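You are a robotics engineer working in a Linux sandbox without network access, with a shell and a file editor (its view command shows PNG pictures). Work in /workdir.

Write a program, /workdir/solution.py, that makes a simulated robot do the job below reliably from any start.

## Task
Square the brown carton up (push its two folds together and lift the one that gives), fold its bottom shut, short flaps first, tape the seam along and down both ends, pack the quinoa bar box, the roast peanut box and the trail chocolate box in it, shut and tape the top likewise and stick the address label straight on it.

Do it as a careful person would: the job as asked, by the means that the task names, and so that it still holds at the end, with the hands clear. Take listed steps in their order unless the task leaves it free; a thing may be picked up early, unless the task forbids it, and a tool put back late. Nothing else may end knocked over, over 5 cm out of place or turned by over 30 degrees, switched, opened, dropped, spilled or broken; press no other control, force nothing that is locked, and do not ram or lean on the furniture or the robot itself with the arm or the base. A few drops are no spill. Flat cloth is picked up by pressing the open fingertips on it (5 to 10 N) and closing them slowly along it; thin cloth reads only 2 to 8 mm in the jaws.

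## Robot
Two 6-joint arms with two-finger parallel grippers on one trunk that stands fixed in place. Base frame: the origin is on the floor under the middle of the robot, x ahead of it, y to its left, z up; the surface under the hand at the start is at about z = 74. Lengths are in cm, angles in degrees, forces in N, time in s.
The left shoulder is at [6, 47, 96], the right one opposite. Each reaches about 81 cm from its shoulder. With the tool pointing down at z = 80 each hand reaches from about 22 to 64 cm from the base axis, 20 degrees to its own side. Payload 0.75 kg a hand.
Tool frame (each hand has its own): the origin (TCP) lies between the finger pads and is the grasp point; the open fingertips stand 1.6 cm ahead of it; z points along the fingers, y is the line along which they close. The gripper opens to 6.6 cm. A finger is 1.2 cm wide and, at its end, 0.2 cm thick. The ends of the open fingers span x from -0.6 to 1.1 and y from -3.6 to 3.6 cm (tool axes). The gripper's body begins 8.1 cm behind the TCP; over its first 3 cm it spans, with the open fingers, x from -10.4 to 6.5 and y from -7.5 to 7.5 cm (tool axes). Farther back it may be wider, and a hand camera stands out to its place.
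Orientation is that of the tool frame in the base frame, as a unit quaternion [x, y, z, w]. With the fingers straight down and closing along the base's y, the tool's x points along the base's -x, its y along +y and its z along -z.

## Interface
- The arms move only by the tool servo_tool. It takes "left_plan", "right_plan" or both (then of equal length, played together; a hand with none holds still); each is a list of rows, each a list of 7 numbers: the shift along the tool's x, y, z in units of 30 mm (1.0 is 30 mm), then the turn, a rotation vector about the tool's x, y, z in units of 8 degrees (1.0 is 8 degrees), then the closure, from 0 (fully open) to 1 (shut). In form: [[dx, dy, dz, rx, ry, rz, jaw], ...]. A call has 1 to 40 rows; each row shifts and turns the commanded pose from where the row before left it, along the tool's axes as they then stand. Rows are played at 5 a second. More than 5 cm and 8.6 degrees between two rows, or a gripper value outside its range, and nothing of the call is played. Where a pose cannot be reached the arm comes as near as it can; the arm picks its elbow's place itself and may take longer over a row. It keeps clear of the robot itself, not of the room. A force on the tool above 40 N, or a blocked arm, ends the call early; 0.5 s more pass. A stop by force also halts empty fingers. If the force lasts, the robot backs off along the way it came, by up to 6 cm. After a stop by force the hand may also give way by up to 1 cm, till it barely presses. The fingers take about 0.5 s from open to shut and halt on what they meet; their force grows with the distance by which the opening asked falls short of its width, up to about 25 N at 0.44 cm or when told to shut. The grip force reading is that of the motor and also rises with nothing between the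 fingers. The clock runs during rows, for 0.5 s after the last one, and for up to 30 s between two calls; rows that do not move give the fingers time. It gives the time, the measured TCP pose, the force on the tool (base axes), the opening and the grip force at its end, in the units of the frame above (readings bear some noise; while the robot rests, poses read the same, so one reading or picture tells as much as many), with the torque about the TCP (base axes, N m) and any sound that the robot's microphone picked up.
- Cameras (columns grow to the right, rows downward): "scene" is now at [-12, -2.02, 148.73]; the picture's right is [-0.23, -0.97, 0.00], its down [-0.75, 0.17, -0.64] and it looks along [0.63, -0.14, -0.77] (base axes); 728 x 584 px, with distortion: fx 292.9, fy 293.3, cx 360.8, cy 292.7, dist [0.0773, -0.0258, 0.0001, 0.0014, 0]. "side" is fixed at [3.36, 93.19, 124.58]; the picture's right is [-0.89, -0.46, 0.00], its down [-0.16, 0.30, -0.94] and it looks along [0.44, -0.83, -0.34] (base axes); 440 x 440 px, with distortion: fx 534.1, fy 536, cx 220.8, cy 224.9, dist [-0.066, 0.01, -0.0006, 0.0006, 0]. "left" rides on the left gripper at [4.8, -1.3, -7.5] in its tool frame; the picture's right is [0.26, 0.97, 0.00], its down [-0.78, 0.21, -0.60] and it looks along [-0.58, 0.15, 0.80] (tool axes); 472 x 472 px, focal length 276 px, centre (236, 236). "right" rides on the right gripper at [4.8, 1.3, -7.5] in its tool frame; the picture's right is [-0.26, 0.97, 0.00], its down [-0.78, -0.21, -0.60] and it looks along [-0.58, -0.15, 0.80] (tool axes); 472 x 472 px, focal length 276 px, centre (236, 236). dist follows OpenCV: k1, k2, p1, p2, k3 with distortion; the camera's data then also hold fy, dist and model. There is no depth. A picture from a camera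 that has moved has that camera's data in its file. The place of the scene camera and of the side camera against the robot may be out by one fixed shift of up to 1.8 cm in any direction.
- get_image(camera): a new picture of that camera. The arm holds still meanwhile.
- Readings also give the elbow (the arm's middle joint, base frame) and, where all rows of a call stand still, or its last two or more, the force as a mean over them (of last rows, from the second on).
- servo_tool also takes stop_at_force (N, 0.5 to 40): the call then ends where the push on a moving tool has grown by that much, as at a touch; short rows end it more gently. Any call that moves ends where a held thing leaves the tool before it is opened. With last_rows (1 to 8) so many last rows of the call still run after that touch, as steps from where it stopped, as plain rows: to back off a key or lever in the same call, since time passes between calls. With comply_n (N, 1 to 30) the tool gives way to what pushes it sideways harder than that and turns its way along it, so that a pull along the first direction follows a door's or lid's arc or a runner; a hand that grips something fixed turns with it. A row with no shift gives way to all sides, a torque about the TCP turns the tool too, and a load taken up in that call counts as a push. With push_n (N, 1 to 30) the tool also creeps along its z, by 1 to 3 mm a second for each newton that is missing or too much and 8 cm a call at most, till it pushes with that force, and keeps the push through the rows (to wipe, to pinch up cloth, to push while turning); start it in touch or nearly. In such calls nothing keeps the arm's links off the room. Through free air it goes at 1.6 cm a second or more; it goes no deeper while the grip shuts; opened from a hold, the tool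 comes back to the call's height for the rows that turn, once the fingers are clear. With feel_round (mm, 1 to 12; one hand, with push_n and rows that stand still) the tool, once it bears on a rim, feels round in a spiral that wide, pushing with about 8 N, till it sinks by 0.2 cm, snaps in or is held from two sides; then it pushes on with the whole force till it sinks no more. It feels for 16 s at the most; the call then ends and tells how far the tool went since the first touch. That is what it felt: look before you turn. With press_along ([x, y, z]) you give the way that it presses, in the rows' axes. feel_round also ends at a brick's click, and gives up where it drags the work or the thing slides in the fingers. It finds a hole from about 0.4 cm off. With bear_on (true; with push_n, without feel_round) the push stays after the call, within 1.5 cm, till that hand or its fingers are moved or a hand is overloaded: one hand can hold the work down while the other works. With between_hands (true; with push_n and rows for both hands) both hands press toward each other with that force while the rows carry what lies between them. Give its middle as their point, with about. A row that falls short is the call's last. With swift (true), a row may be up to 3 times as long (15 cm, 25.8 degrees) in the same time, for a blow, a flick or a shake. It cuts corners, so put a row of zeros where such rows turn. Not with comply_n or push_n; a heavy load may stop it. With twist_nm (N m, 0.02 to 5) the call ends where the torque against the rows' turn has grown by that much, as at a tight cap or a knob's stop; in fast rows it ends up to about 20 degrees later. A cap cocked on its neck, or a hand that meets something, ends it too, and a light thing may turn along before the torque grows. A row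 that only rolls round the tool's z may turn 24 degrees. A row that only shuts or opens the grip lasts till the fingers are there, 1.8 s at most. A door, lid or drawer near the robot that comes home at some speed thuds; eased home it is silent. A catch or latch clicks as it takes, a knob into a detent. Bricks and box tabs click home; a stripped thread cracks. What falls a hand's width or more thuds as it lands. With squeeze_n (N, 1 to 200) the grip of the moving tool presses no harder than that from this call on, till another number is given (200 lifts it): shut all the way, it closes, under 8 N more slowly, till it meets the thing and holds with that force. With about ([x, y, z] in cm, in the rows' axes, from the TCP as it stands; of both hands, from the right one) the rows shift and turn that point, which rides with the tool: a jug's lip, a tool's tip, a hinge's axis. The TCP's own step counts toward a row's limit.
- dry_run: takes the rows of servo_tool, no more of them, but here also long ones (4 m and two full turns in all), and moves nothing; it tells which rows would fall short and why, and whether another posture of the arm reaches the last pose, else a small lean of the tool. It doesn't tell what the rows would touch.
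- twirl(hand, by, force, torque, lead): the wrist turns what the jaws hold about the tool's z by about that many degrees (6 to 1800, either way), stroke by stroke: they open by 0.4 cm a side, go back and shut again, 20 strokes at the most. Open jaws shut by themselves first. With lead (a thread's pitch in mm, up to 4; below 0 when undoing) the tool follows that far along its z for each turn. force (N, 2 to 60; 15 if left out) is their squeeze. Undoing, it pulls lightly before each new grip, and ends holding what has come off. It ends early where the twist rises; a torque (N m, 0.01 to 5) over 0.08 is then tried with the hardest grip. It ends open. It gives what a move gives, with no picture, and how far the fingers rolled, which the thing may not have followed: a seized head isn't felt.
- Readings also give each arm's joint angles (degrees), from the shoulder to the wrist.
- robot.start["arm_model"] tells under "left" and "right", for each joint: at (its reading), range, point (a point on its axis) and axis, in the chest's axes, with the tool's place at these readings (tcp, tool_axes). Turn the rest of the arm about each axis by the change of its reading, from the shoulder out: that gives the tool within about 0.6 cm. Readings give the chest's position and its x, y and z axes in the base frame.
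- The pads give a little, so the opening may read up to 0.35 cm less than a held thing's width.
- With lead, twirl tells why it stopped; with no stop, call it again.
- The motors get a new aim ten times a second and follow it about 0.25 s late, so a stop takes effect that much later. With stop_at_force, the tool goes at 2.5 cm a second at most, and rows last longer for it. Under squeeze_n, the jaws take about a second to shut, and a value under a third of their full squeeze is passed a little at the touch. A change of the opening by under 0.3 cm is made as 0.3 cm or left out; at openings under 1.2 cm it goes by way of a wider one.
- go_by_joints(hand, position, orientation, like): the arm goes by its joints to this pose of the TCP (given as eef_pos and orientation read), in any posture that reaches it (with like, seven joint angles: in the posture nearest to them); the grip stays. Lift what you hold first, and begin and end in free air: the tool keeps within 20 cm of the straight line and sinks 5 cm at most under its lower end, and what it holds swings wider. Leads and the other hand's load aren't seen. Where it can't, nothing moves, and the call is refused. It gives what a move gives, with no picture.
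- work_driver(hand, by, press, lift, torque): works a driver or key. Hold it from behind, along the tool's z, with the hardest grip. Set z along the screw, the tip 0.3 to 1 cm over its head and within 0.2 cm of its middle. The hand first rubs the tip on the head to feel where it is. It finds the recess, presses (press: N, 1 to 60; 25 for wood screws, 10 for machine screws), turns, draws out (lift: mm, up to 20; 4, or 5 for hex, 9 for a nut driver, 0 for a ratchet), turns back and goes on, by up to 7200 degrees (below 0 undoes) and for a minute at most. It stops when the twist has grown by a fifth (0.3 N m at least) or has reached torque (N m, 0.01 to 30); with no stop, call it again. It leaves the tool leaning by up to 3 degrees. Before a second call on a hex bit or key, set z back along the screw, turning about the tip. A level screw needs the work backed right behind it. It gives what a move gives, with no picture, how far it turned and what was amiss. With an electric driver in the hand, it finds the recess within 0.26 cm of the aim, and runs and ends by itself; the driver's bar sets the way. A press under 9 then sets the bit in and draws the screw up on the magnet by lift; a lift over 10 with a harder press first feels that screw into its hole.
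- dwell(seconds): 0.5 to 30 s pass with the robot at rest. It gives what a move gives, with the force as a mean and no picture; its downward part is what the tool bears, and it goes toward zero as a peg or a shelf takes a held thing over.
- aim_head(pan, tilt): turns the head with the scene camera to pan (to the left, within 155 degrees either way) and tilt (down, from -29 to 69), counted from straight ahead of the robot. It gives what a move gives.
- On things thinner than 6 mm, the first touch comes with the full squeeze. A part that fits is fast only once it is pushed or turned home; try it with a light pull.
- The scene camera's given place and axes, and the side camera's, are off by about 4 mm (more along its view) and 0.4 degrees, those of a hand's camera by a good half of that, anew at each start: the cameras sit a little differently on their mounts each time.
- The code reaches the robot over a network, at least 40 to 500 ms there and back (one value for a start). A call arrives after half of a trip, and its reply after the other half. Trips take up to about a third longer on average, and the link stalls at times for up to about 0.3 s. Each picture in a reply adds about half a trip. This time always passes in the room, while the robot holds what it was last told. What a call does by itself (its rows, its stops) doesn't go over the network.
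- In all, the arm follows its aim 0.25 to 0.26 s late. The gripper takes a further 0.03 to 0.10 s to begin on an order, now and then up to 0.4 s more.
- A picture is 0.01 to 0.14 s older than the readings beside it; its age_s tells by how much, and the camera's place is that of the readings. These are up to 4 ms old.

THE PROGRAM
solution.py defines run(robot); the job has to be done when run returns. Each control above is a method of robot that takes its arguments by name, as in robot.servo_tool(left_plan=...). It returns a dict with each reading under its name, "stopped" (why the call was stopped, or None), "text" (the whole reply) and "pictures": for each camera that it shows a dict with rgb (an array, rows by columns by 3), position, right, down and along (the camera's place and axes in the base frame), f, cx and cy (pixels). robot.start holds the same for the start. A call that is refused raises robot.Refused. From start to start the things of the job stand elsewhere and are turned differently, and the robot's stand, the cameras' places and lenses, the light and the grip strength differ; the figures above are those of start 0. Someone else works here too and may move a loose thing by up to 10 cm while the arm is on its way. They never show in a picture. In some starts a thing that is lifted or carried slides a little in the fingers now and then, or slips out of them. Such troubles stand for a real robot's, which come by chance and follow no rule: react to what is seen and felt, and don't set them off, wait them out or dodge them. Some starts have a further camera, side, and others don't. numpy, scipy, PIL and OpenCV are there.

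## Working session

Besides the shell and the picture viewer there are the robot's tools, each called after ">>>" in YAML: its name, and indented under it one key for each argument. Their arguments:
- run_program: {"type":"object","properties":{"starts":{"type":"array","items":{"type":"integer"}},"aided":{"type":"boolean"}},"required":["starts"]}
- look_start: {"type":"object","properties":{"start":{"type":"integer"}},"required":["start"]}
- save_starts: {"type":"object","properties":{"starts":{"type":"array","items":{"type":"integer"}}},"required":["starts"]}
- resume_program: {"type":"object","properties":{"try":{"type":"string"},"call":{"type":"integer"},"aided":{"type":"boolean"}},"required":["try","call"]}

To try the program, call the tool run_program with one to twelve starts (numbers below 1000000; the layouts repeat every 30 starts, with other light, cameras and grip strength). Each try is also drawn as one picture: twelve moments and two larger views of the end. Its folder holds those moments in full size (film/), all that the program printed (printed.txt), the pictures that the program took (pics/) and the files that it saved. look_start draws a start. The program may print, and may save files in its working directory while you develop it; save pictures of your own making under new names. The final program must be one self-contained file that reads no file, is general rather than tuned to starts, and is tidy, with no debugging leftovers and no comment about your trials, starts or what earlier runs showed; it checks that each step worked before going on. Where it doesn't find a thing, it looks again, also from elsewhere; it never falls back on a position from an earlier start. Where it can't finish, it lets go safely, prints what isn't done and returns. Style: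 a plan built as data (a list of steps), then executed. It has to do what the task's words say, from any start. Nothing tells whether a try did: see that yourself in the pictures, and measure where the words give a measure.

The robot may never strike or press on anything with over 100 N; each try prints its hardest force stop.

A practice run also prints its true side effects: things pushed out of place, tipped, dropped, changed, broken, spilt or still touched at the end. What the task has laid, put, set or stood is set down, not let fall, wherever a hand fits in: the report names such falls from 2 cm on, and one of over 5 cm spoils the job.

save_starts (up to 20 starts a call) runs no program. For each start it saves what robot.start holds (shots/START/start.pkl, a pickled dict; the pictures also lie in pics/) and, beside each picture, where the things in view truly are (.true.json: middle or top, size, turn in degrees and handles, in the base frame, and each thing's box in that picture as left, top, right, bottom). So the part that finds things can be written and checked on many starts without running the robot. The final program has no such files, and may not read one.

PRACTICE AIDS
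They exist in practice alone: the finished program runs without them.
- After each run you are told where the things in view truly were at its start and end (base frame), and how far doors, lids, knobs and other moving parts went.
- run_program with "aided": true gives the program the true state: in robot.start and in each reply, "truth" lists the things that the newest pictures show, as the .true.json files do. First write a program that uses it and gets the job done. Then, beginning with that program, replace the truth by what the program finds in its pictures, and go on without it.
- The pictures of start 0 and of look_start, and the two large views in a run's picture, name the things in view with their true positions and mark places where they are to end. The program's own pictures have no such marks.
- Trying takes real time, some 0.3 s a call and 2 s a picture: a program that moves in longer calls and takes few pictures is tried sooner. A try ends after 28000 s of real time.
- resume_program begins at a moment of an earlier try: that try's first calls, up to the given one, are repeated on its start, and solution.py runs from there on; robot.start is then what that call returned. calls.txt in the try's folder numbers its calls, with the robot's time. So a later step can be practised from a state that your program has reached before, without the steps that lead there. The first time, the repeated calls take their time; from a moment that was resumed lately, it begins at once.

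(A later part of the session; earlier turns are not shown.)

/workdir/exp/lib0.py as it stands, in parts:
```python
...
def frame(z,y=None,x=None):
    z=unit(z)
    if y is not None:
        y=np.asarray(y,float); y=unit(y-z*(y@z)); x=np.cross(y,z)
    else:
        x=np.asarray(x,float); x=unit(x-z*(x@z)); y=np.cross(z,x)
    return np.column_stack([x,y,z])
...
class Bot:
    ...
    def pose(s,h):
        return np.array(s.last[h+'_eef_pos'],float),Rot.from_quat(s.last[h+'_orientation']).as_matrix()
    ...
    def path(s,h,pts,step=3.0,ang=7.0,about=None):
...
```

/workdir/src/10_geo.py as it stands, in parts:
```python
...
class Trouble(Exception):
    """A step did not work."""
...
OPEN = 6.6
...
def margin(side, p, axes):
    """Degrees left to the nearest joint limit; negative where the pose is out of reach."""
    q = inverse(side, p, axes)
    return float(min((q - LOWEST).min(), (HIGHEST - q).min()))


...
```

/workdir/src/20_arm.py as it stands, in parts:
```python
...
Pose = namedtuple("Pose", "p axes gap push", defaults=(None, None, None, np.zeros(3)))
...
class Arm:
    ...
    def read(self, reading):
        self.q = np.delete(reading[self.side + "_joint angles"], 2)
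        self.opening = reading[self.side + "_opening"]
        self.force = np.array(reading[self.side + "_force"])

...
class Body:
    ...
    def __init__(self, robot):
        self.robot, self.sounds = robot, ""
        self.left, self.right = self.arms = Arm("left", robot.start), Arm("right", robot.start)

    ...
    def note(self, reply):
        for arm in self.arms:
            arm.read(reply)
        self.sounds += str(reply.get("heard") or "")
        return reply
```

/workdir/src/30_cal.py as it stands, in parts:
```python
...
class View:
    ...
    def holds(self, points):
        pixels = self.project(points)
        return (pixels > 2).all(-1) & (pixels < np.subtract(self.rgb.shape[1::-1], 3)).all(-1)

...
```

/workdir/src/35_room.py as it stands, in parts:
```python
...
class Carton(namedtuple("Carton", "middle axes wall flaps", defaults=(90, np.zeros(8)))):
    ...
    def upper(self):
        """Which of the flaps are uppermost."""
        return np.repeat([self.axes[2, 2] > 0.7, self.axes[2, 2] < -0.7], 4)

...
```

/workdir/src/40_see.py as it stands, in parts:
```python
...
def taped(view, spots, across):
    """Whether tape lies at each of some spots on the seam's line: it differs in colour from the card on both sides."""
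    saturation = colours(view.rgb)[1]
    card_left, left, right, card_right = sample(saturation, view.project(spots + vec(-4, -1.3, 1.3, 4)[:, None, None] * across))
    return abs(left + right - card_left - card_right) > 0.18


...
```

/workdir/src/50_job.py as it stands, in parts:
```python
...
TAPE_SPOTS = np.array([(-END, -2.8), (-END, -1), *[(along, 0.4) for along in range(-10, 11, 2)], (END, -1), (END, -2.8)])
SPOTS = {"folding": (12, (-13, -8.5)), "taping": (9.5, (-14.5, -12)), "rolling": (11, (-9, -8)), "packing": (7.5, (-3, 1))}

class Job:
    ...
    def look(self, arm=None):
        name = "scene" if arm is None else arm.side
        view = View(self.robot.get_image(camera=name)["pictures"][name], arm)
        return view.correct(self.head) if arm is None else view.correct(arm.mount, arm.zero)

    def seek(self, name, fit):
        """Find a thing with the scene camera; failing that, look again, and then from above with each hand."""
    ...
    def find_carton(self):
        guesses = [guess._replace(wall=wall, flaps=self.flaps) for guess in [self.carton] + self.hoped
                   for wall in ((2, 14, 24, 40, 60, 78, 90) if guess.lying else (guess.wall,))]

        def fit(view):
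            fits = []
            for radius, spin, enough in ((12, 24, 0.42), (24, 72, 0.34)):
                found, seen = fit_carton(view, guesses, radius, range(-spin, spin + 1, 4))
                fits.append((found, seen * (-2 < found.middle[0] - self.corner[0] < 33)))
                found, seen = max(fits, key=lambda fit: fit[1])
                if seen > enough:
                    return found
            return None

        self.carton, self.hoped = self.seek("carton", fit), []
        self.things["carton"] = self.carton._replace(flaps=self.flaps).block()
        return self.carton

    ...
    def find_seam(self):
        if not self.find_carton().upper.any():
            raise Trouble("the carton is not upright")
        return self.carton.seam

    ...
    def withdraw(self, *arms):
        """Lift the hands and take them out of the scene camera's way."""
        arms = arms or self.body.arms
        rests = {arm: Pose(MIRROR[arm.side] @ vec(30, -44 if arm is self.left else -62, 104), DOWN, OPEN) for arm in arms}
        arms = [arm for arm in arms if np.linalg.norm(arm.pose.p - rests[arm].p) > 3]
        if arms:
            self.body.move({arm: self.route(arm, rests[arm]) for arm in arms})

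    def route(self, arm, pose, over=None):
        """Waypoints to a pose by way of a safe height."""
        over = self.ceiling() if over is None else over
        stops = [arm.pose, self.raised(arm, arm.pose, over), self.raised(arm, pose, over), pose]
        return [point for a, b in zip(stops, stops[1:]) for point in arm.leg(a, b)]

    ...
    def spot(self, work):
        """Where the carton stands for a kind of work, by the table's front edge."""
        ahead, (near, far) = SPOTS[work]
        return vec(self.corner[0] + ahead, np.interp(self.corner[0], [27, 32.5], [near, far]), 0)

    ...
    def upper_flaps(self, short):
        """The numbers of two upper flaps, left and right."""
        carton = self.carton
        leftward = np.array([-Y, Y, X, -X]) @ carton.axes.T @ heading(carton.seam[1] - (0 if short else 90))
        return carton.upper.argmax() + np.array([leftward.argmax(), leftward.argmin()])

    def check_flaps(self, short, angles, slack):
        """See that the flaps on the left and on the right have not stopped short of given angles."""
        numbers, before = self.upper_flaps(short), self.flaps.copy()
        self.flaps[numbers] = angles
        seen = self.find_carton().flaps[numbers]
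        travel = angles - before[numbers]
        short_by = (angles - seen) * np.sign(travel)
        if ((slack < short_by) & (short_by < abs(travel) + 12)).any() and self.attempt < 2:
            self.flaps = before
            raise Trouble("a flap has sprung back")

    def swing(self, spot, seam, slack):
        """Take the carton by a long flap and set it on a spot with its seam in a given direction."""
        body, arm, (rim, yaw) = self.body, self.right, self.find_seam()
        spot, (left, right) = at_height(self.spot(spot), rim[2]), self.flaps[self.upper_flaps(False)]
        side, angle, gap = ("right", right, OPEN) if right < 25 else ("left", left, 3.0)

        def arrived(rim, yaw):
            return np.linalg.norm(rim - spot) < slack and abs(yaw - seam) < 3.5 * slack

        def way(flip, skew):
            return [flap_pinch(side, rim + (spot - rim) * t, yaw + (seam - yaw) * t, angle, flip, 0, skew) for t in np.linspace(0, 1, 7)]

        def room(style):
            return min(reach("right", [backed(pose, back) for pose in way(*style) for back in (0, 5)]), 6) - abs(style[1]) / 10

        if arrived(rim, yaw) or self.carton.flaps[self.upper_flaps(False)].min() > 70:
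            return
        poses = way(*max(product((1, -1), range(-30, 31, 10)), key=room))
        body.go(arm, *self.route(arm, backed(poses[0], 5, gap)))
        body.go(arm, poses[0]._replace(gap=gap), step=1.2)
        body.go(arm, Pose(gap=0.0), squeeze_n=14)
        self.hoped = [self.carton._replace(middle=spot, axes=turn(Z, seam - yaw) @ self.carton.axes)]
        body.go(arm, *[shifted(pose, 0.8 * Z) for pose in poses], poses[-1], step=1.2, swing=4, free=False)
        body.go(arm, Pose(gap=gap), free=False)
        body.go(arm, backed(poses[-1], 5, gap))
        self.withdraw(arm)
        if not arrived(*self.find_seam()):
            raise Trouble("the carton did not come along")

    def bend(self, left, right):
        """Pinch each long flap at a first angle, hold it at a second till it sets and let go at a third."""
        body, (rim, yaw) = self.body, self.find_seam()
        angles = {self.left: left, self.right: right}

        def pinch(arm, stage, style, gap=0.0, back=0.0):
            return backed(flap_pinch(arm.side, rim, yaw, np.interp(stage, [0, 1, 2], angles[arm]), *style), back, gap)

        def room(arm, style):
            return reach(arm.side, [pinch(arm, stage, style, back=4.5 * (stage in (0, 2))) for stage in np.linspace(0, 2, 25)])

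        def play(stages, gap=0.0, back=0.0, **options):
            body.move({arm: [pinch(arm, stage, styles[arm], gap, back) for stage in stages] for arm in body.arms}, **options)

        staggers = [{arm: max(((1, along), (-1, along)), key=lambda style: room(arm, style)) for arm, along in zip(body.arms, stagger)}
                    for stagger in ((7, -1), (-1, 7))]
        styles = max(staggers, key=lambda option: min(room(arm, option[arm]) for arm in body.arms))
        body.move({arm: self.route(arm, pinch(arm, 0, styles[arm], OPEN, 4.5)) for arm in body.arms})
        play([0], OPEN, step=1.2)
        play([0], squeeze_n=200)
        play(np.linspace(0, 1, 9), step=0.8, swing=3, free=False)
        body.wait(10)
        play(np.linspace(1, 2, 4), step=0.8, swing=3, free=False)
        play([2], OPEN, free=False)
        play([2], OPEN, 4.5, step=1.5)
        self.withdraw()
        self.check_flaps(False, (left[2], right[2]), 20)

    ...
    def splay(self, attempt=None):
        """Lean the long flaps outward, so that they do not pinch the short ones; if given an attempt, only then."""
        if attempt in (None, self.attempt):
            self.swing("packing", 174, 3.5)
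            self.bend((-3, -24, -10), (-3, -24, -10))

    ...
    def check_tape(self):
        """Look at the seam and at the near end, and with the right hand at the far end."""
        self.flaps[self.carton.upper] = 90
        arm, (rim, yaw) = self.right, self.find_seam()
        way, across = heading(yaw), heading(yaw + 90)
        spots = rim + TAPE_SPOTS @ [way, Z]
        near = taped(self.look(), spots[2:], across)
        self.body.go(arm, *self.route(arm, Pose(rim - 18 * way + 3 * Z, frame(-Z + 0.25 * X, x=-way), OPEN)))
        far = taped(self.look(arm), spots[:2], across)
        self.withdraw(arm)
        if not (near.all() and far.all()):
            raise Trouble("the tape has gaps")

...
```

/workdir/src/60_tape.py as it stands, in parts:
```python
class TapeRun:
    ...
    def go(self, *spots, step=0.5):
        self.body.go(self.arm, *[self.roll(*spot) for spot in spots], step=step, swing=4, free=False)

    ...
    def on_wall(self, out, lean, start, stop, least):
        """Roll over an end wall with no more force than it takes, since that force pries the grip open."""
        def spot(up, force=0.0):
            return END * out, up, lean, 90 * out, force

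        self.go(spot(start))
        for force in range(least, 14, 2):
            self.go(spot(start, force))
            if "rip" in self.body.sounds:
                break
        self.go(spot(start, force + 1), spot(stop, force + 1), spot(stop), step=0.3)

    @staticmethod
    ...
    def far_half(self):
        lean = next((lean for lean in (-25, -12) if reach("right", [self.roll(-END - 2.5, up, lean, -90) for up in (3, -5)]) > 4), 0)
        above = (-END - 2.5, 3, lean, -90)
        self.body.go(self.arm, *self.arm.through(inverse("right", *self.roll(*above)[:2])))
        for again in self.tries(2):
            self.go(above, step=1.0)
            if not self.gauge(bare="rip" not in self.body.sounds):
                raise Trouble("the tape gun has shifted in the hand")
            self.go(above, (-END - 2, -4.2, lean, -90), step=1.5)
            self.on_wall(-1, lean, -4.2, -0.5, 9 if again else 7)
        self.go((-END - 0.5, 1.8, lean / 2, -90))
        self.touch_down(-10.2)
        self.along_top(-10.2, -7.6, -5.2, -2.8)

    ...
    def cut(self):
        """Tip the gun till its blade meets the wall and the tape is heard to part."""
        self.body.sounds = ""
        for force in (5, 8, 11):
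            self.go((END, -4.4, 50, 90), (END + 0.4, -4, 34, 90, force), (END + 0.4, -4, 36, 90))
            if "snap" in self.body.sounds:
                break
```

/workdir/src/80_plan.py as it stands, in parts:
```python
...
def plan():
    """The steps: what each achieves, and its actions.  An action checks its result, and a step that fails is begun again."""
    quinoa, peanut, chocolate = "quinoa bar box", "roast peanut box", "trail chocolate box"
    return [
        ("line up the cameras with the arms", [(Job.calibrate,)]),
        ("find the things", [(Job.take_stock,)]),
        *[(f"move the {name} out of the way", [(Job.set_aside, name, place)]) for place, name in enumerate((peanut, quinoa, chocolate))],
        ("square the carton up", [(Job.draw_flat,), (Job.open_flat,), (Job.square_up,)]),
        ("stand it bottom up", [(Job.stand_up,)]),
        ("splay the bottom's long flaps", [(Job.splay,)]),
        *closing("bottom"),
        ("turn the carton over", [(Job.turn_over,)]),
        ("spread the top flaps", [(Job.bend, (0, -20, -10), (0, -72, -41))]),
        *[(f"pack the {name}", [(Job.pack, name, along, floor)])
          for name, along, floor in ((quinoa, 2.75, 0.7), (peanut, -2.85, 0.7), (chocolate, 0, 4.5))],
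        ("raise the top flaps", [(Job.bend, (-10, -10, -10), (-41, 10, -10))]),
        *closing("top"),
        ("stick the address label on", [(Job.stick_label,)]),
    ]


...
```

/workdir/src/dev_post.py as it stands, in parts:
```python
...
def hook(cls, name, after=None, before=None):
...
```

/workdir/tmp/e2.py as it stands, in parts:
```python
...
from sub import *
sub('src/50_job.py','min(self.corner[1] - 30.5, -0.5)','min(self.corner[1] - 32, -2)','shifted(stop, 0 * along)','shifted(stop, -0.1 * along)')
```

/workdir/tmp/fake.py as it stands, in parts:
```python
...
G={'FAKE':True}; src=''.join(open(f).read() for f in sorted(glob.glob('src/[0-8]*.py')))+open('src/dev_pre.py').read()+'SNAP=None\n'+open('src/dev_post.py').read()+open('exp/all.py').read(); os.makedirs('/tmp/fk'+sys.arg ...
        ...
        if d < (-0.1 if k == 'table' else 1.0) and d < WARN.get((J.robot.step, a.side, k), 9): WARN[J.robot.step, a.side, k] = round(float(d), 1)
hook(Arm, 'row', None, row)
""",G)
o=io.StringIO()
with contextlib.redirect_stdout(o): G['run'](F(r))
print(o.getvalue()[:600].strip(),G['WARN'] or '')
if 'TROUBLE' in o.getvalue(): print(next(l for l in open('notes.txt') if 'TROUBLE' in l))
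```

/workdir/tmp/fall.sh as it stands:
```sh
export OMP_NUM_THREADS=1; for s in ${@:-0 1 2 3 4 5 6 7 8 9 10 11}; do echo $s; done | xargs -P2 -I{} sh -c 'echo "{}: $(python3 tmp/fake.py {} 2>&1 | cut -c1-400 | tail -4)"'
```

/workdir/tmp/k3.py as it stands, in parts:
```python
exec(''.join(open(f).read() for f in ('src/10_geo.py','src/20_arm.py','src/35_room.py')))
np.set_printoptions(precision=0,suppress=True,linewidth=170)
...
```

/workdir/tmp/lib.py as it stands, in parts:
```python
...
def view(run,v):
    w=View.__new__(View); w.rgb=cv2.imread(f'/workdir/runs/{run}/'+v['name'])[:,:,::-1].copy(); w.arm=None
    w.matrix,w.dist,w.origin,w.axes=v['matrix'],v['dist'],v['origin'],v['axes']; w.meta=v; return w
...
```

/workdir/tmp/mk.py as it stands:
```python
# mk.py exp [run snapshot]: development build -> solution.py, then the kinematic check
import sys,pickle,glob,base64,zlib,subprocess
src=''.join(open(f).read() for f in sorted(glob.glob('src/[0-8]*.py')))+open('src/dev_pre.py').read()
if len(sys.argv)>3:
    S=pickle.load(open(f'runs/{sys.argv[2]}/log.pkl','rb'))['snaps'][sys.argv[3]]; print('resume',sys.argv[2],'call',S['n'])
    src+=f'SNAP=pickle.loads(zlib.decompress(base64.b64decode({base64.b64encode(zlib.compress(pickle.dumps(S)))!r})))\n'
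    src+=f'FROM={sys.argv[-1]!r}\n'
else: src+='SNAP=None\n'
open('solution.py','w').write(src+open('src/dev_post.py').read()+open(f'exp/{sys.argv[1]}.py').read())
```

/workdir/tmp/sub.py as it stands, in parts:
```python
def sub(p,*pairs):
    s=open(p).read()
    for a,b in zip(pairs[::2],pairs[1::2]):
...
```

```bash
cd /workdir && cat > tmp/e3.py <<'E'
import sys; sys.path.insert(0,'tmp')
from sub import *
J='src/50_job.py'
cut(J,'    def check_flaps(','    def swing(','''    def check_flaps(self, short, angles, slack):
        """See that the flaps on the left and on the right have not stopped short of given angles."""
        numbers = self.upper_flaps(short)
        travel, self.flaps[numbers] = angles - self.flaps[numbers], angles
        seen = self.find_carton().flaps[numbers]
        short_by = (angles - seen) * np.sign(travel)
        sprung = (slack < np.minimum(short_by, abs(travel))) & (short_by < abs(travel) + 12)
        if sprung.any() and self.attempt < 2:
            self.flaps[numbers] = np.where(sprung, seen, angles)
            raise Trouble("a flap has sprung back")

''')
sub(J,'''        """Pinch each long flap at a first angle, hold it at a second till it sets and let go at a third."""
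        body, (rim, yaw) = self.body, self.find_seam()
        angles = {self.left: left, self.right: right}
''','''        """Pinch each long flap, hold it at a first angle till it sets and let go at a second."""
        body, (rim, yaw) = self.body, self.find_seam()
        angles = {arm: (now, *then) for arm, now, then in zip(body.arms, self.flaps[self.upper_flaps(False)], (left, right))}
''','(left[2], right[2]), 20','(left[1], right[1]), 20','self.bend((-3, -24, -10), (-3, -24, -10))','self.bend((-24, -10), (-24, -10))',
'''        near = taped(self.look(), spots[2:], across)
        self.body.go(arm, *self.route(arm, Pose(rim - 18 * way + 3 * Z, frame(-Z + 0.25 * X, x=-way), OPEN)))
        far = taped(self.look(arm), spots[:2], across)
        self.withdraw(arm)
        if not (near.all() and far.all()):
''','''        near = taped(self.look(), spots[2:], across)
        self.body.go(arm, *self.route(arm, Pose(rim - 18 * way + 3 * Z, frame(-Z + 0.25 * X, x=-way), OPEN)))
        far = taped(self.look(arm), spots[:-2], across)
        self.withdraw(arm)
        if not np.r_[far[:2], far[2:] | near[:-2], near[-2:]].all():
''','"""Look at the seam and at the near end, and with the right hand at the far end."""','"""Look at the seam and the near end, and with the right hand at the seam and the far end."""')
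sub('src/80_plan.py','''"trail chocolate box"
''','''"trail chocolate box"
    to_pack = (Job.swing, "packing", 174, 2.5)
''','[(Job.bend, (0, -20, -10), (0, -72, -41))]','[to_pack, (Job.bend, (-20, -10), (-72, -41))]','[(Job.pack, name, along, floor)]','[to_pack, (Job.pack, name, along, floor)]',
'[(Job.bend, (-10, -10, -10), (-41, 10, -10))]','[to_pack, (Job.bend, (-10, -10), (10, -10))]')
sub('src/60_tape.py','''                break
        self.go(spot(start, force + 1)''','''                self.body.sounds = "rip"        # the stroke has to unroll tape too, however many presses did
                break
        self.go(spot(start, force + 1)''','self.on_wall(-1, lean, -4.2, -0.5, 9 if again else 7)','self.on_wall(-1, lean, -4.2, -0.5, 10 if again else 9)')
sub('src/40_see.py','card_right) > 0.18','card_right) > 0.15')
s=open('tmp/fake.py').read()
s=s.replace('''hook(Arm, 'row', None, row)
''','''hook(Arm, 'row', None, row)
import os; MARG = {}
if 'PACK' in os.environ: SPOTS['packing'] = eval(os.environ['PACK'])
def marg(a, pose):
    k = JOB.robot.step.split()[0] + a.side[0]
    if pose.p[2] < 101: MARG[k] = min(MARG.get(k, 99), round(margin(a.side, *pose[:2])))
hook(Arm, 'row', None, marg)
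''')+'''if 'MARG' in os.environ: print(' '.join(f'{k}:{v}' for k,v in G['MARG'].items() if v<4))
'''
open('tmp/fake.py','w').write(s)
E
python3 tmp/e3.py; for p in "7.5,(-3,1)" "7.5,(-1,3)" "7,(0,4)"; do echo $p; MARG=1 PACK=$p sh tmp/fall.sh 6 1 7 3; done
cd runs; python3 ../tmp/tile.py ../tmp/a.png 3 0.9 081_start6/324r.png 076_start1/369r.png 076_start1/822r.png
```

```text
7.5,(-3,1)
6: end at call 548 26 stick_label 
17l:3
1: end at call 565 26 stick_label 
13l:0 17l:1
3: end at call 542 26 stick_label 
4l:2 13l:0 17l:1
7: end at call 542 26 stick_label 
4l:3 13l:0 17l:1
7.5,(-1,3)
6: end at call 554 26 stick_label 
1: end at call 559 26 stick_label 
13l:0 17l:1
7: end at call 542 26 stick_label 
4l:3 13l:0
3: end at call 542 26 stick_label 
4l:2 13l:0
7,(0,4)
6: end at call 554 26 stick_label 
17l:3
1: end at call 559 26 stick_label 
13l:0 17l:2
7: end at call 542 26 stick_label 
4l:3 13l:0
3: end at call 542 26 stick_label 
4l:2 13l:0
(425, 1275, 3)
```

View /workdir/tmp/a.png

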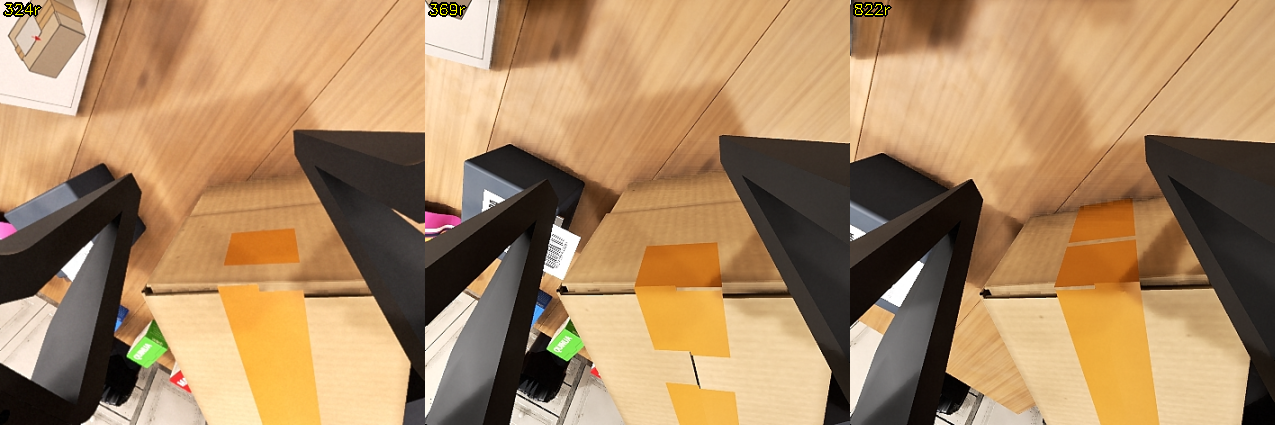

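```bash
cd /workdir && cat > tmp/e4.py <<'E'
import sys; sys.path.insert(0,'tmp')
from sub import *
sub('src/50_job.py','frame(-Z + 0.25 * X, x=-way)','frame(-Z + 0.25 * X + 0.13 * way, x=-way)','"packing": (7.5, (-3, 1))','"packing": (7.5, (-0.5, 3.5))')
sub('src/40_see.py','return abs(left + right - card_left - card_right) > 0.15','return (abs(left + right - card_left - card_right) > 0.15) & view.holds(spots)')
E
python3 tmp/e4.py; MARG=1 sh tmp/fall.sh; sed -n 30,195p src/40_see.py
```

```text
0: end at call 550 26 stick_label 
17l:2
1: end at call 559 26 stick_label 
13l:0 17l:2
2: end at call 543 26 stick_label 
4l:3 13l:0
3: end at call 542 26 stick_label 
4l:2 13l:0
4: end at call 541 26 stick_label 
13l:0
5: end at call 556 26 stick_label 
17l:2
6: end at call 556 26 stick_label 
17l:2
7: end at call 542 26 stick_label 
4l:3 13l:0
8: end at call 535 26 stick_label 
13l:0
9: end at call 554 26 stick_label 
17l:2
10: end at call 543 26 stick_label 
13l:0
11: end at call 539 26 stick_label 
13l:0
                        break
            if best == before:
                break
    return best, x


def edge_field(rgb):
    """Each pixel's edge, as two harmonics of its direction; dense texture counts for little."""
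    light = np.log(blur(rgb, 0.6) + 12)
    light = np.dstack([light.mean(2), 2 * (light[..., 0] - light[..., 1]), light[..., 1] - light[..., 2]])
    slope = cv2.Scharr(light, -1, 1, 0) + 1j * cv2.Scharr(light, -1, 0, 1)
    tensor = ((slope / 32) ** 2).sum(2) + 1e-12
    strength, direction = np.sqrt(abs(tensor)), tensor / abs(tensor)
    strength = strength / (blur(strength, 1.5) + 0.02)
    return np.dstack([part(strength * direction ** k) for k in (1, 2) for part in (np.real, np.imag)])


def visible_edges(view, panels):
    """Points on the edges of parallelograms that the view can see, and the harmonics of each point's edge.

    A panel that is seen edge-on counts for less, since its edges fall together.
    """
    sides = np.roll(panels, -1, 1) - panels
    shares = (np.arange(8) + 0.5)[:, None] / 8
    points = (panels[:, :, None] + sides[:, :, None] * shares).reshape(-1, 3)
    steps = np.repeat(sides.reshape(-1, 3), len(shares), 0) / len(shares)
    to_local = np.linalg.inv(np.stack([sides[:, 0], sides[:, 1], unit(np.cross(sides[:, 0], sides[:, 1]))], 1))
    ends, eye = (points - panels[:, :1]) @ to_local, (view.origin - panels[:, :1]) @ to_local
    hits = ends + (eye - ends) * (ends[..., 2:] / (ends[..., 2:] - eye[..., 2:]))
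    hidden = ((ends[..., 2] * np.sign(eye[..., 2]) < -0.45) & (abs(hits[..., :2] - 0.5) < 0.5).all(2)).any(0)
    seen = ~hidden & view.holds(points)
    facing = abs(eye[:, 0, 2]) / np.linalg.norm(view.origin - panels[:, 0], axis=1)
    points, steps = points[seen], (steps * np.repeat(np.interp(facing, [0, 0.2], [0.3, 1]), 4 * len(shares))[:, None])[seen]
    across = (view.project(points + steps / 2) - view.project(points - steps / 2)) @ [1j, -1]
    direction = (across / abs(across)) ** 2
    return points, np.stack([part(abs(across) * direction ** k) / 2 for k in (1, 2) for part in (np.real, np.imag)], 1)


def edge_score(view, field, panels, doubt):
    points, harmonics = visible_edges(view, panels)
    return (sample(field, view.project(points)) * harmonics).sum() - doubt * 2 * np.hypot(*harmonics.T[:2]).sum()


def fit_carton(view, guesses, radius, turns):
    """The carton that best explains the view's edges, sought round some guesses; and the share of its edges seen."""
    field = edge_field(view.rgb)
    coarse, fine = 2.5 * (blur(field, 2) - blur(field, 7)), 1.4 * (blur(field, 0.8) - blur(field, 5))
    shifts = np.array([(x, y, 0) for x, y in product(np.arange(-radius, radius + 1), repeat=2) if np.hypot(x, y) <= radius])
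    leads = []
    for guess, angle in product(guesses, turns):
        guess = guess._replace(axes=turn(Z, angle) @ guess.axes).resting(guess.middle)
        points, harmonics = visible_edges(view, guess.panels())
        scores = (sample(coarse, view.project(points + shifts[:, None])) * harmonics).sum((1, 2))
        leads.append((scores.max() - 0.3 * np.hypot(*harmonics.T[:2]).sum(), guess.resting(guess.middle + shifts[scores.argmax()])))

    def refine(lead):
        def carton(x):
            return Carton(None, turn(Z, x[2]) @ lead.axes, x[3], x[4:]).resting(x)

        def score(x, scale=fine):
            surprise = abs(x[3] - lead.wall) * (not lead.lying) + np.minimum(abs(x[4:] - lead.flaps), 60).sum() / 8
            return edge_score(view, scale, carton(x).panels(), 0.2) - surprise - 1e3 * (x[3] < 1)

        loose = lead.upper & (lead.flaps < 90)
        steps = np.r_[0.4, 0.4, 2, 2, 0 * loose]
        x = climb(partial(score, scale=coarse), np.r_[lead.middle[:2], 0, lead.wall, lead.flaps], steps, 0)[1]
        for _ in range(2):
            x = climb(score, x, steps / 2, 1)[1]
            x = max((x + angle * np.r_[lead.axes[:2, 0] * pivot * sin(1), 0, 1, np.zeros(8)]
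                     for pivot in (-WIDE / 2, WIDE / 2) for angle in range(-14, 15)), key=score)
            for k in 4 + np.flatnonzero(loose):
                x = max((np.r_[x[:k], angle, x[k + 1:]] for angle in (x[k], *range(-72, 91, 3))), key=score)
        best, x = climb(score, x, np.r_[steps[:4] / 2, 2 * loose], 2)
        return best, carton(x)

    best, found = max((refine(lead) for _, lead in sorted(leads, key=lambda lead: -lead[0])[:3]), key=lambda fit: fit[0])
    return found, 0.2 / (1 - best / edge_score(view, fine, found.panels(), 0))


def colours(rgb):
    """Hue, saturation and brightness."""
    return cv2.split(cv2.cvtColor(blur(rgb, 0.5) / 255, cv2.COLOR_RGB2HSV))


def tinted(rgb, tint):
    """How surely each pixel has a tint, given as hue, spread of the hue and least saturation."""
    hue, saturation, brightness = colours(rgb)
    return ramp(tint[1] - abs(wrap(hue - tint[0])), 5) * ramp(saturation - tint[2], 0.1) * ramp(saturation * brightness - 0.11, 0.04)


def patches(view, mask, height, count=4):
    """Where the largest patches of a mask lie, if they are at a given height."""
    _, _, stats, centres = cv2.connectedComponentsWithStats(mask.astype(np.uint8))
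    largest = [k for k in 1 + np.argsort(-stats[1:, 4])[:count] if stats[k, 4] > 25]
    return [view.on_plane(centres[k], height)[0] for k in largest]


def within(view, block):
    """Mask of the pixels that look into a block."""
    mask = np.zeros(view.rgb.shape[:2], np.uint8)
    return cv2.fillConvexPoly(mask, cv2.convexHull(view.project(block.corners()).astype(np.int32)), 1) > 0


def cover(view, sums, points):
    """The integral of an image over the outline of a convex body, in square cm; sums is the image summed along its rows."""
    a = cv2.convexHull(view.project(points).astype(np.float32))[:, 0]
    b, top, height = np.roll(a, -1, 0), a[:, 1].min(), np.ptp(a[:, 1])
    rows = top + height * (np.arange(40) + 0.5) / 40
    shares = (rows[:, None] - a[:, 1]) / (b[:, 1] - a[:, 1] + 1e-9)
    columns, crossed = (a[:, 0] + shares * (b - a)[:, 0] - 0.5).clip(0, sums.shape[1] - 1), abs(shares - 0.5) <= 0.5
    left, right = np.where(crossed, columns, np.inf).min(1), np.where(crossed, columns, 0).max(1)
    pixel = (points.mean(0) - view.origin) @ view.axes[:, 2] / view.matrix[0, 0]
    return (sample(sums, np.c_[right, rows]) - sample(sums, np.c_[left, rows])).mean() * height * pixel ** 2


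def best_fit(score, guesses, step=0.8):
    """The best block that can be had by sliding and turning one of the guesses, with its score."""
    def refine(guess):
        def moved(x):
            return guess._replace(middle=guess.middle + guess.axes @ at_height(x, 0), yaw=guess.yaw + x[2])

        best, x = climb(lambda x: score(moved(x)), np.zeros(3), step * vec(1, 1, 8), 4)
        return best, moved(x)

    return max(map(refine, sorted(guesses, key=score)[-8:]), key=lambda fit: fit[0], default=(0.0, None))


def find_corner(view):
    """The table's near left corner, where its pale top ends."""
    xs, ys = np.arange(20, 62, 0.25), np.arange(-10, 50, 0.25)
    pale = sample(blur(view.rgb[..., 2], 0.8), view.project(np.stack(np.meshgrid(xs, ys, TABLE, indexing="ij"), -1)[:, :, 0]))
    front = np.median(np.gradient(pale, axis=0)[:90, :110], 1).argmax()
    return vec(xs[front], ys[100 + np.median(np.gradient(pale, axis=1)[front + 4:, 100:], 0).argmin()], TABLE)


def edge_length(view, spot):
    """Gives a function that tells how many cm of some panels' edges are seen, for things about as far away as a spot."""
    pixel, field = np.linalg.norm(spot - view.origin) / view.matrix[0, 0], edge_field(view.rgb)
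    sigma = max(0.2 / pixel, 1)
    field = blur(field, sigma) - blur(field, 6 * sigma)
    return lambda panels: pixel * edge_score(view, field, panels, 0.1 / sigma)


def fit_box(view, name, region):
    """A small box, found by its colour within a region of the picture; None if it is not there."""
    size, tint = BOXES[name]
    colour, (_, saturation, brightness) = tinted(view.rgb, tint) * region, colours(view.rgb)
    glare = ramp(0.2 - saturation, 0.08) * ramp(brightness - 0.6, 0.1) * region
    spots = patches(view, colour > 0.5, TABLE + 2)
    if not spots:
        return None
    sums, edges = np.cumsum(np.maximum(2 * colour, 1.3 * glare) - 1, 1), edge_length(view, spots[0])
    guesses = [Block(at_height(spot + ahead * unit(spot - view.origin), TABLE + size[way][2] / 2), yaw, size[way])
               for spot, ahead, way, yaw in product(spots, (0, 3), ([0, 1, 2], [0, 2, 1], [1, 2, 0]), range(0, 180, 20))]
    best, box = best_fit(lambda box: cover(view, sums, box.corners()) + 2 * edges(box.panels()) - 5 * (box.size[2] > size[2]), guesses)
    return box if best > 25 and cover(view, np.cumsum(colour, 1), box.corners()) > 4 else None


def fit_label(view, region):
    """The white label on its dark feeder, or None."""
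    _, saturation, brightness = colours(view.rgb)
    white, dark = ramp(0.2 - saturation, 0.06) * ramp(brightness - 0.65, 0.1), ramp(0.55 - brightness, 0.1)
    spots = patches(view, (blur(white, 2) > 0.5) & region, TABLE + FEEDER[2], 6)
    if not spots:
        return None
    whites, darks, edges = np.cumsum(white - 0.5, 1), np.cumsum(dark, 1), edge_length(view, spots[0])
```

```bash
cd /workdir && cat > tmp/e5.py <<'E'
import sys; sys.path.insert(0,'tmp')
from sub import *
sub('src/20_arm.py','''        self.robot, self.sounds = robot, ""
''','''        self.robot, self.sounds, self.stirred = robot, "", True
''','''        self.sounds += str(reply.get("heard") or "")
''','''        self.sounds, self.stirred = self.sounds + str(reply.get("heard") or ""), True
''')
sub('src/50_job.py','''        self.carton, self.hoped = self.seek("carton", fit), []
''','''        self.carton, self.hoped, self.body.stirred = self.seek("carton", fit), [], False
''','''        if not self.find_carton().upper.any():
''','''        """Find the upright carton, unless it has just been seen."""
        if not (self.find_carton() if self.body.stirred else self.carton).upper.any():
''')
E
python3 tmp/e5.py; sh tmp/fall.sh 0 1; cp -r src src_082; python3 tmp/mk.py diag
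```

```text
0: end at call 521 26 stick_label 
1: end at call 530 26 stick_label 
```

>>> run_program:
  starts: [12]

```text
start 12: the program ran to its end; ended at 665 s after 220 calls; force stops 0; side effects: parcel right is still touched; picture: runs/082_start12/film.png
truly, at the start (base frame, cm): brown carton middle [46.9, -16.9, 74.2], turned -71.0 degrees; quinoa bar box middle [42.8, 3.5, 75.9], turned 1.0 degrees; brown carton inside top [42.7, -18.3, 81.8], turned -71.0 degrees; roast peanut box middle [41.4, 11.0, 76.0], turned 5.0 degrees; trail chocolate box middle [54.2, 5.3, 75.5], turned -76.0 degrees; address label middle [64.1, 6.0, 81.5], turned -82.0 degrees; brown carton left bottom flap middle [37.8, -16.3, 74.8], turned to 0.0 degrees (shut 90.0, open 0.0); brown carton front bottom flap middle [38.5, -19.7, 74.2], turned to 0.0 degrees (shut 90.0, open 0.0); brown carton left wall middle [45.8, -13.5, 74.8], turned to 2.0 degrees (shut 90.0, open 0.0); brown carton back bottom flap middle [43.4, -33.9, 75.1], turned to 0.0 degrees (shut 90.0, open 0.0); brown carton right bottom flap middle [44.9, -37.1, 74.4], turned to -0.0 degrees (shut 90.0, open 0.0); brown carton back wall middle [51.8, -31.1, 75.1], turned to 178.0 degrees (shut 90.0, open 0.0); brown carton left top flap middle [53.9, -10.8, 74.8], turned to 0.0 degrees (shut 90.0, open 0.0); brown carton right wall middle [52.9, -34.4, 74.4], turned to 2.0 degrees (shut 90.0, open 0.0); brown carton front top flap middle [55.4, -14.0, 74.2], turned to 0.0 degrees (shut 90.0, open 0.0); brown carton back top flap middle [60.2, -28.2, 75.1], turned to 0.0 degrees (shut 90.0, open 0.0)
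truly, at the end (base frame, cm): brown carton middle [31.7, 12.4, 86.7], turned 174.0 degrees; quinoa bar box middle [46.9, 28.2, 75.9], turned -90.0 degrees; brown carton inside top [30.3, 4.8, 91.0], turned 174.0 degrees; roast peanut box middle [37.2, 28.1, 76.0], turned -90.0 degrees; trail chocolate box middle [56.3, 28.2, 75.5], turned -90.0 degrees; address label middle [64.1, 6.0, 81.5], turned -82.0 degrees; brown carton front bottom flap middle [30.3, 12.4, 95.5], turned to 0.5 degrees (shut 90.0, open 0.0); brown carton front top flap middle [33.1, 12.3, 77.9], turned to 1.2 degrees (shut 90.0, open 0.0); brown carton right bottom flap middle [17.7, 6.1, 93.1], turned to -0.0 degrees (shut 90.0, open 0.0); brown carton left bottom flap middle [39.8, 3.7, 96.5], turned to -0.8 degrees (shut 90.0, open 0.0); brown carton right wall middle [19.0, 6.0, 84.7], turned to 82.8 degrees (shut 90.0, open 0.0); red tape gun middle [62.4, -60.2, 76.9], turned -2.0 degrees; brown carton left wall middle [41.0, 3.7, 88.1], turned to 82.8 degrees (shut 90.0, open 0.0)
truly, parts that move: brown carton left bottom flap turns from 90 (shut) to 0 (open) degrees: 0 at the start, -0.9 to 0 on the way, -0.8 at the end; brown carton front bottom flap turns from 90 (shut) to 0 (open) degrees: 0 at the start, 0 to 0.6 on the way, 0.5 at the end; brown carton left wall turns from 90 (shut) to 0 (open) degrees: 2 at the start, 2 to 135 on the way, 82.8 at the end; brown carton back bottom flap turns from 90 (shut) to 0 (open) degrees: 0 at the start, -9 to 0.7 on the way, 0.7 at the end; brown carton right bottom flap turns from 90 (shut) to 0 (open) degrees: -0 at the start, -0 to -0 on the way, -0 at the end; brown carton back wall turns from 90 (shut) to 0 (open) degrees: 178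 at the start, 45 to 178 on the way, 97.2 at the end; brown carton left top flap turns from 90 (shut) to 0 (open) degrees: 0 at the start, 0 to 0 on the way, -0 at the end; brown carton right wall turns from 90 (shut) to 0 (open) degrees: 2 at the start, 2 to 135 on the way, 82.8 at the end
#114 6 stand_up TROUBLE the right arm cannot reach that far
#141 6 stand_up TROUBLE the carton was not found
#158 6 stand_up TROUBLE the right arm cannot reach that far
#172 7 splay TROUBLE the right arm cannot reach that far
#186 7 splay TROUBLE the carton was not found
#200 7 splay TROUBLE the carton was not found
#214 7 splay TROUBLE the right arm cannot reach that far
GAVE UP splay the bottom's long flaps the right arm cannot reach that far
end at call 220 7 splay
```

```bash
cd /workdir; sed -e 's/  */ /g' runs/082_start12/notes.txt | cut -c1-330; cd runs/082_start12; ls *.png | tail -32 | tr '\n' ' '
```

```text
#0 -- 0 line up the cameras with the arms
#27 cal (3828, 4365)
#28 -- 1 find the things
#31 carton [ 50.1 -24.2 74.5] yaw -72 wall 1 q 0.55 [] 
#35 -- 2 move the roast peanut box out of the way
#47 -- 3 move the quinoa bar box out of the way
#59 -- 4 move the trail chocolate box out of the way
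#77 -- 5 square the carton up
#78 carton [ 50.1 -24.2 74.5] yaw -72 wall 1 q 0.55 [] 
#87 carton [ 41.3 -20.7 74.5] yaw -88 wall 1 q 0.53 [] 
#88 carton [ 41.3 -20.7 74.5] yaw -88 wall 1 q 0.53 [] 
#93 hold L lag[0.3 0.1 0.1] F[0. 4. 8.] R lag[-0.2 -0.2 -0.4] F[ 1. -4. 1.] 
#98 carton [ 41.3 -17.9 77.4] yaw -89 wall 23 q 0.48 [] 
#102 hold L lag[-0.3 0.1 -0.2] F[-2. 6. 3.] R lag[-0.2 0.4 -0.1] F[-5. -8. 19.] 
#106 hold L lag[ 0.2 -0. 0.4] F[ 4. -1. -2.] R lag[-0.2 0.4 -0.2] F[-5. -7. 11.] 
#110 carton [41. -9.8 81.8] yaw -90 wall 92 q 0.48 [] 
#110 -- 6 stand it bottom up
#111 carton [41. -9.7 81.8] yaw -90 wall 92 q 0.48 [] 
#114 TROUBLE the right arm cannot reach that far [('carry_out', 'action(job, *arguments)'), ('stand_up', 'body.go(arm, *poses, step=1.0, swing=3, free=False)'), ('go', 'self.move({arm: path}, **options)')] L lag[ 0.1 -0.1 -0.1] F[ 0. 0. -1.] R lag[-0.2 -0.5 -0.5] F[0. 1. 8.]
#121 carton [ 43.3 -18.3 81.8] yaw -72 wall 90 q 0.25 [] 
#121 carton [27.3 9.4 74.6] yaw -90 wall 2 q 0.42 [] 
#122 carton [ 43.3 -18.1 81.8] yaw -73 wall 90 q 0.24 [] 
#122 carton [27.3 9.7 74.6] yaw -90 wall 2 q 0.42 [] 
#124 carton [37.9 -5.7 80.6] yaw -102 wall 57 q 0.37 [] 
#124 carton [64.1 2.1 86.5] yaw 160 wall 101 q 0.32 [ -2. 0. -36. -37.] 
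#134 carton [27.2 -6.3 74.6] yaw -91 wall 2 q 0.43 [] 
#134 carton [27.3 11.7 74.5] yaw -90 wall 1 q 0.41 [] 
#135 carton [27.2 -6.4 74.6] yaw -91 wall 2 q 0.44 [] 
#135 carton [27.3 11.7 74.6] yaw -90 wall 2 q 0.42 [] 
#137 carton [52.7 7.5 86.5] yaw 162 wall 54 q 0.24 [36. 76. 12. 10.] 
#137 carton [64.1 3.5 86.5] yaw 162 wall 56 q 0.30 [-1. 0. -6. 12.] 
#140 carton [37.1 -9. 76.5] yaw -90 wall 16 q 0.26 [] 
#140 carton [60.8 -5.9 86.5] yaw -162 wall 56 q 0.31 [81. 50. 7. -8.] 
#141 TROUBLE the carton was not found [('stand_up', 'self.check_turned(stations[-1])'), ('check_turned', 'if self.find_carton().axes[2] @ goal.axes[2] < 0.7:'), ('find_carton', 'self.carton, self.hoped, self.body.stirred = self.seek("cart')] L lag[ 0.2 -0.1 -0.3] F[ 3. -0. 1.] R lag[-0.2 -0.1 -0.1] F[-2. 1. -1.]
#148 carton [27.2 -6.3 74.6] yaw -91 wall 2 q 0.44 [] 
#148 carton [27.3 11.6 74.6] yaw -90 wall 2 q 0.41 [] 
#149 carton [27.2 -6.3 74.6] yaw -91 wall 2 q 0.44 [] 
#149 carton [27.3 11.6 74.6] yaw -90 wall 2 q 0.41 [] 
#151 carton [41. -5.1 79.2] yaw -86 wall 40 q 0.28 [] 
#151 carton [63.6 3.3 86.5] yaw 162 wall 64 q 0.31 [-0. 0. -6. 14.] 
#154 carton [37.9 -5.7 80.9] yaw -111 wall 61 q 0.35 [] 
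#154 carton [62.9 -4.6 86.5] yaw -162 wall 56 q 0.30 [ 84. 33. -72. -13.] 
#158 TROUBLE the right arm cannot reach that far [('carry_out', 'action(job, *arguments)'), ('stand_up', 'body.go(arm, *poses, step=1.0, swing=3, free=False)'), ('go', 'self.move({arm: path}, **options)')] L lag[-0.1 0.1 -0. ] F[3. 0. 1.] R lag[ 0. -0.1 0. ] F[-1. -1. 8.]
#165 carton [35.2 -6.8 74.5] yaw -94 wall 1 q 0.26 [] 
#165 carton [ 27.1 -21.6 74.6] yaw -90 wall 2 q 0.42 [] 
#166 carton [35.4 -7. 75.9] yaw -96 wall 12 q 0.28 [] 
#166 carton [ 27.2 -21.3 74.6] yaw -90 wall 2 q 0.42 [] 
#168 carton [50.3 7.4 86.5] yaw 162 wall 63 q 0.27 [-2. 0. 12. 16.] 
#168 carton [62.6 3.3 86.5] yaw 162 wall 62 q 0.34 [-1. 0. -9. 12.] 
#171 carton [38. -4.7 80.8] yaw -111 wall 60 q 0.34 [] 
#171 carton [58.7 -2.6 86.5] yaw 137 wall 60 q 0.38 [11. 26. 0. -1.] 
#172 -- 7 splay the bottom's long flaps
#172 TROUBLE the right arm cannot reach that far [('splay', 'self.swing("packing", 174, 3.5)'), ('swing', 'body.go(arm, *self.route(arm, backed(poses[0], 5, gap)))'), ('go', 'self.move({arm: path}, **options)')] L lag[-0. 0.1 -0.1] F[ 2. -0. 1.] R lag[0. 0. 0.] F[-2. 1. -1.]
#179 carton [56.9 3.1 86.5] yaw 132 wall 58 q 0.15 [-4. 32. 18. 17.] 
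#179 carton [50.2 6.7 86.5] yaw -165 wall 61 q 0.32 [ 8. 17. 14. 58.] 
#180 carton [54.5 4.2 86.5] yaw 127 wall 66 q 0.16 [ 9. -6. 18. 0.] 
#180 carton [50.2 6.7 86.5] yaw -166 wall 61 q 0.32 [ 8. 17. 14. 60.] 
#182 carton [68.9 1.4 86.5] yaw 162 wall 62 q 0.35 [-2. 88. -8. 14.] 
#182 carton [77.5 -4.6 86.5] yaw 101 wall 59 q 0.45 [-8. 11. -1. 0.] 
#185 carton [66.5 1.4 86.5] yaw 129 wall 60 q 0.38 [ 16. -12. 0. -1.] 
#185 carton [77.9 3.4 86.5] yaw -159 wall 64 q 0.46 [ 0. -2. 10. -16.] 
#186 TROUBLE the carton was not found [('swing', 'body, arm, (rim, yaw) = self.body, self.right, self.find_sea'), ('find_seam', 'if not (self.find_carton() if self.body.stirred else self.ca'), ('find_carton', 'self.carton, self.hoped, self.body.stirred = self.seek("cart')] L lag[ 0.2 0.1 -0.1] F[ 2. -1. 1.] R lag[-0.2 -0.1 0.1] 
#193 carton [54.4 4.2 86.5] yaw 127 wall 66 q 0.15 [57. -6. 17. 0.] 
#193 carton [ 78.9 -10.8 86.5] yaw 179 wall 70 q 0.27 [ 1. 44. 36. 16.] 
#194 carton [56.9 3.1 86.5] yaw 130 wall 60 q 0.15 [ 2. 32. 4. 16.] 
#194 carton [ 78.9 -10.8 86.5] yaw 179 wall 70 q 0.27 [ 1. 2. 36. 16.] 
#196 carton [70.1 1.4 86.5] yaw 161 wall 60 q 0.32 [-0. 0. -4. 11.] 
#196 carton [79.9 -5.6 86.5] yaw 97 wall 63 q 0.52 [-12. 12. -1. 0.] 
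#199 carton [67.6 -0.4 86.5] yaw 138 wall 59 q 0.39 [11. -8. 0. -1.] 
#199 carton [79.8 0.4 86.5] yaw -162 wall 60 q 0.43 [ 0. -1. -42. -9.] 
#200 TROUBLE the carton was not found [('swing', 'body, arm, (rim, yaw) = self.body, self.right, self.find_sea'), ('find_seam', 'if not (self.find_carton() if self.body.stirred else self.ca'), ('find_carton', 'self.carton, self.hoped, self.body.stirred = self.seek("cart')] L lag[ 0.1 -0.1 -0.4] F[ 2. -0. 1.] R lag[ 0. -0. 0.2] F
#207 carton [51.2 3.9 86.5] yaw 131 wall 61 q 0.15 [40. 4. 4. 0.] 
#207 carton [ 78.9 -10.8 86.5] yaw 179 wall 69 q 0.27 [ 1. 2. 34. 16.] 
#208 carton [51.2 3.9 86.5] yaw 131 wall 62 q 0.15 [6. 6. 3. 1.] 
#208 carton [ 79. -10.9 86.5] yaw 179 wall 70 q 0.27 [ 1. 2. 29. 16.] 
#210 carton [68.8 1.4 86.5] yaw 161 wall 60 q 0.32 [-1. 87. -6. 12.] 
#210 carton [80.5 -5.6 86.5] yaw 102 wall 58 q 0.51 [-8. 9. -0. 0.] 
#213 carton [59. -2.6 86.5] yaw 136 wall 61 q 0.38 [12. 14. 0. 0.] 
#213 carton [81.1 1.4 86.5] yaw -162 wall 62 q 0.43 [ 0. 0. -30. -20.] 
#214 TROUBLE the right arm cannot reach that far [('splay', 'self.swing("packing", 174, 3.5)'), ('swing', 'body.go(arm, *self.route(arm, backed(poses[0], 5, gap)))'), ('go', 'self.move({arm: path}, **options)')] L lag[ 0. 0.1 -0.2] F[ 3. -1. 1.] R lag[0. 0. 0.] F[-3. 1. -2.]
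124l.png 134s.png 135s.png 137l.png 140r.png 142strouble.png 148s.png 149s.png 151l.png 154r.png 159strouble.png 165s.png 166s.png 168l.png 171r.png 173strouble.png 179s.png 180s.png 182l.png 185r.png 187strouble.png 193s.png 194s.png 196l.png 199r.png 201strouble.png 207s.png 208s.png 210l.png 213r.png 215strouble.png film.png 
```

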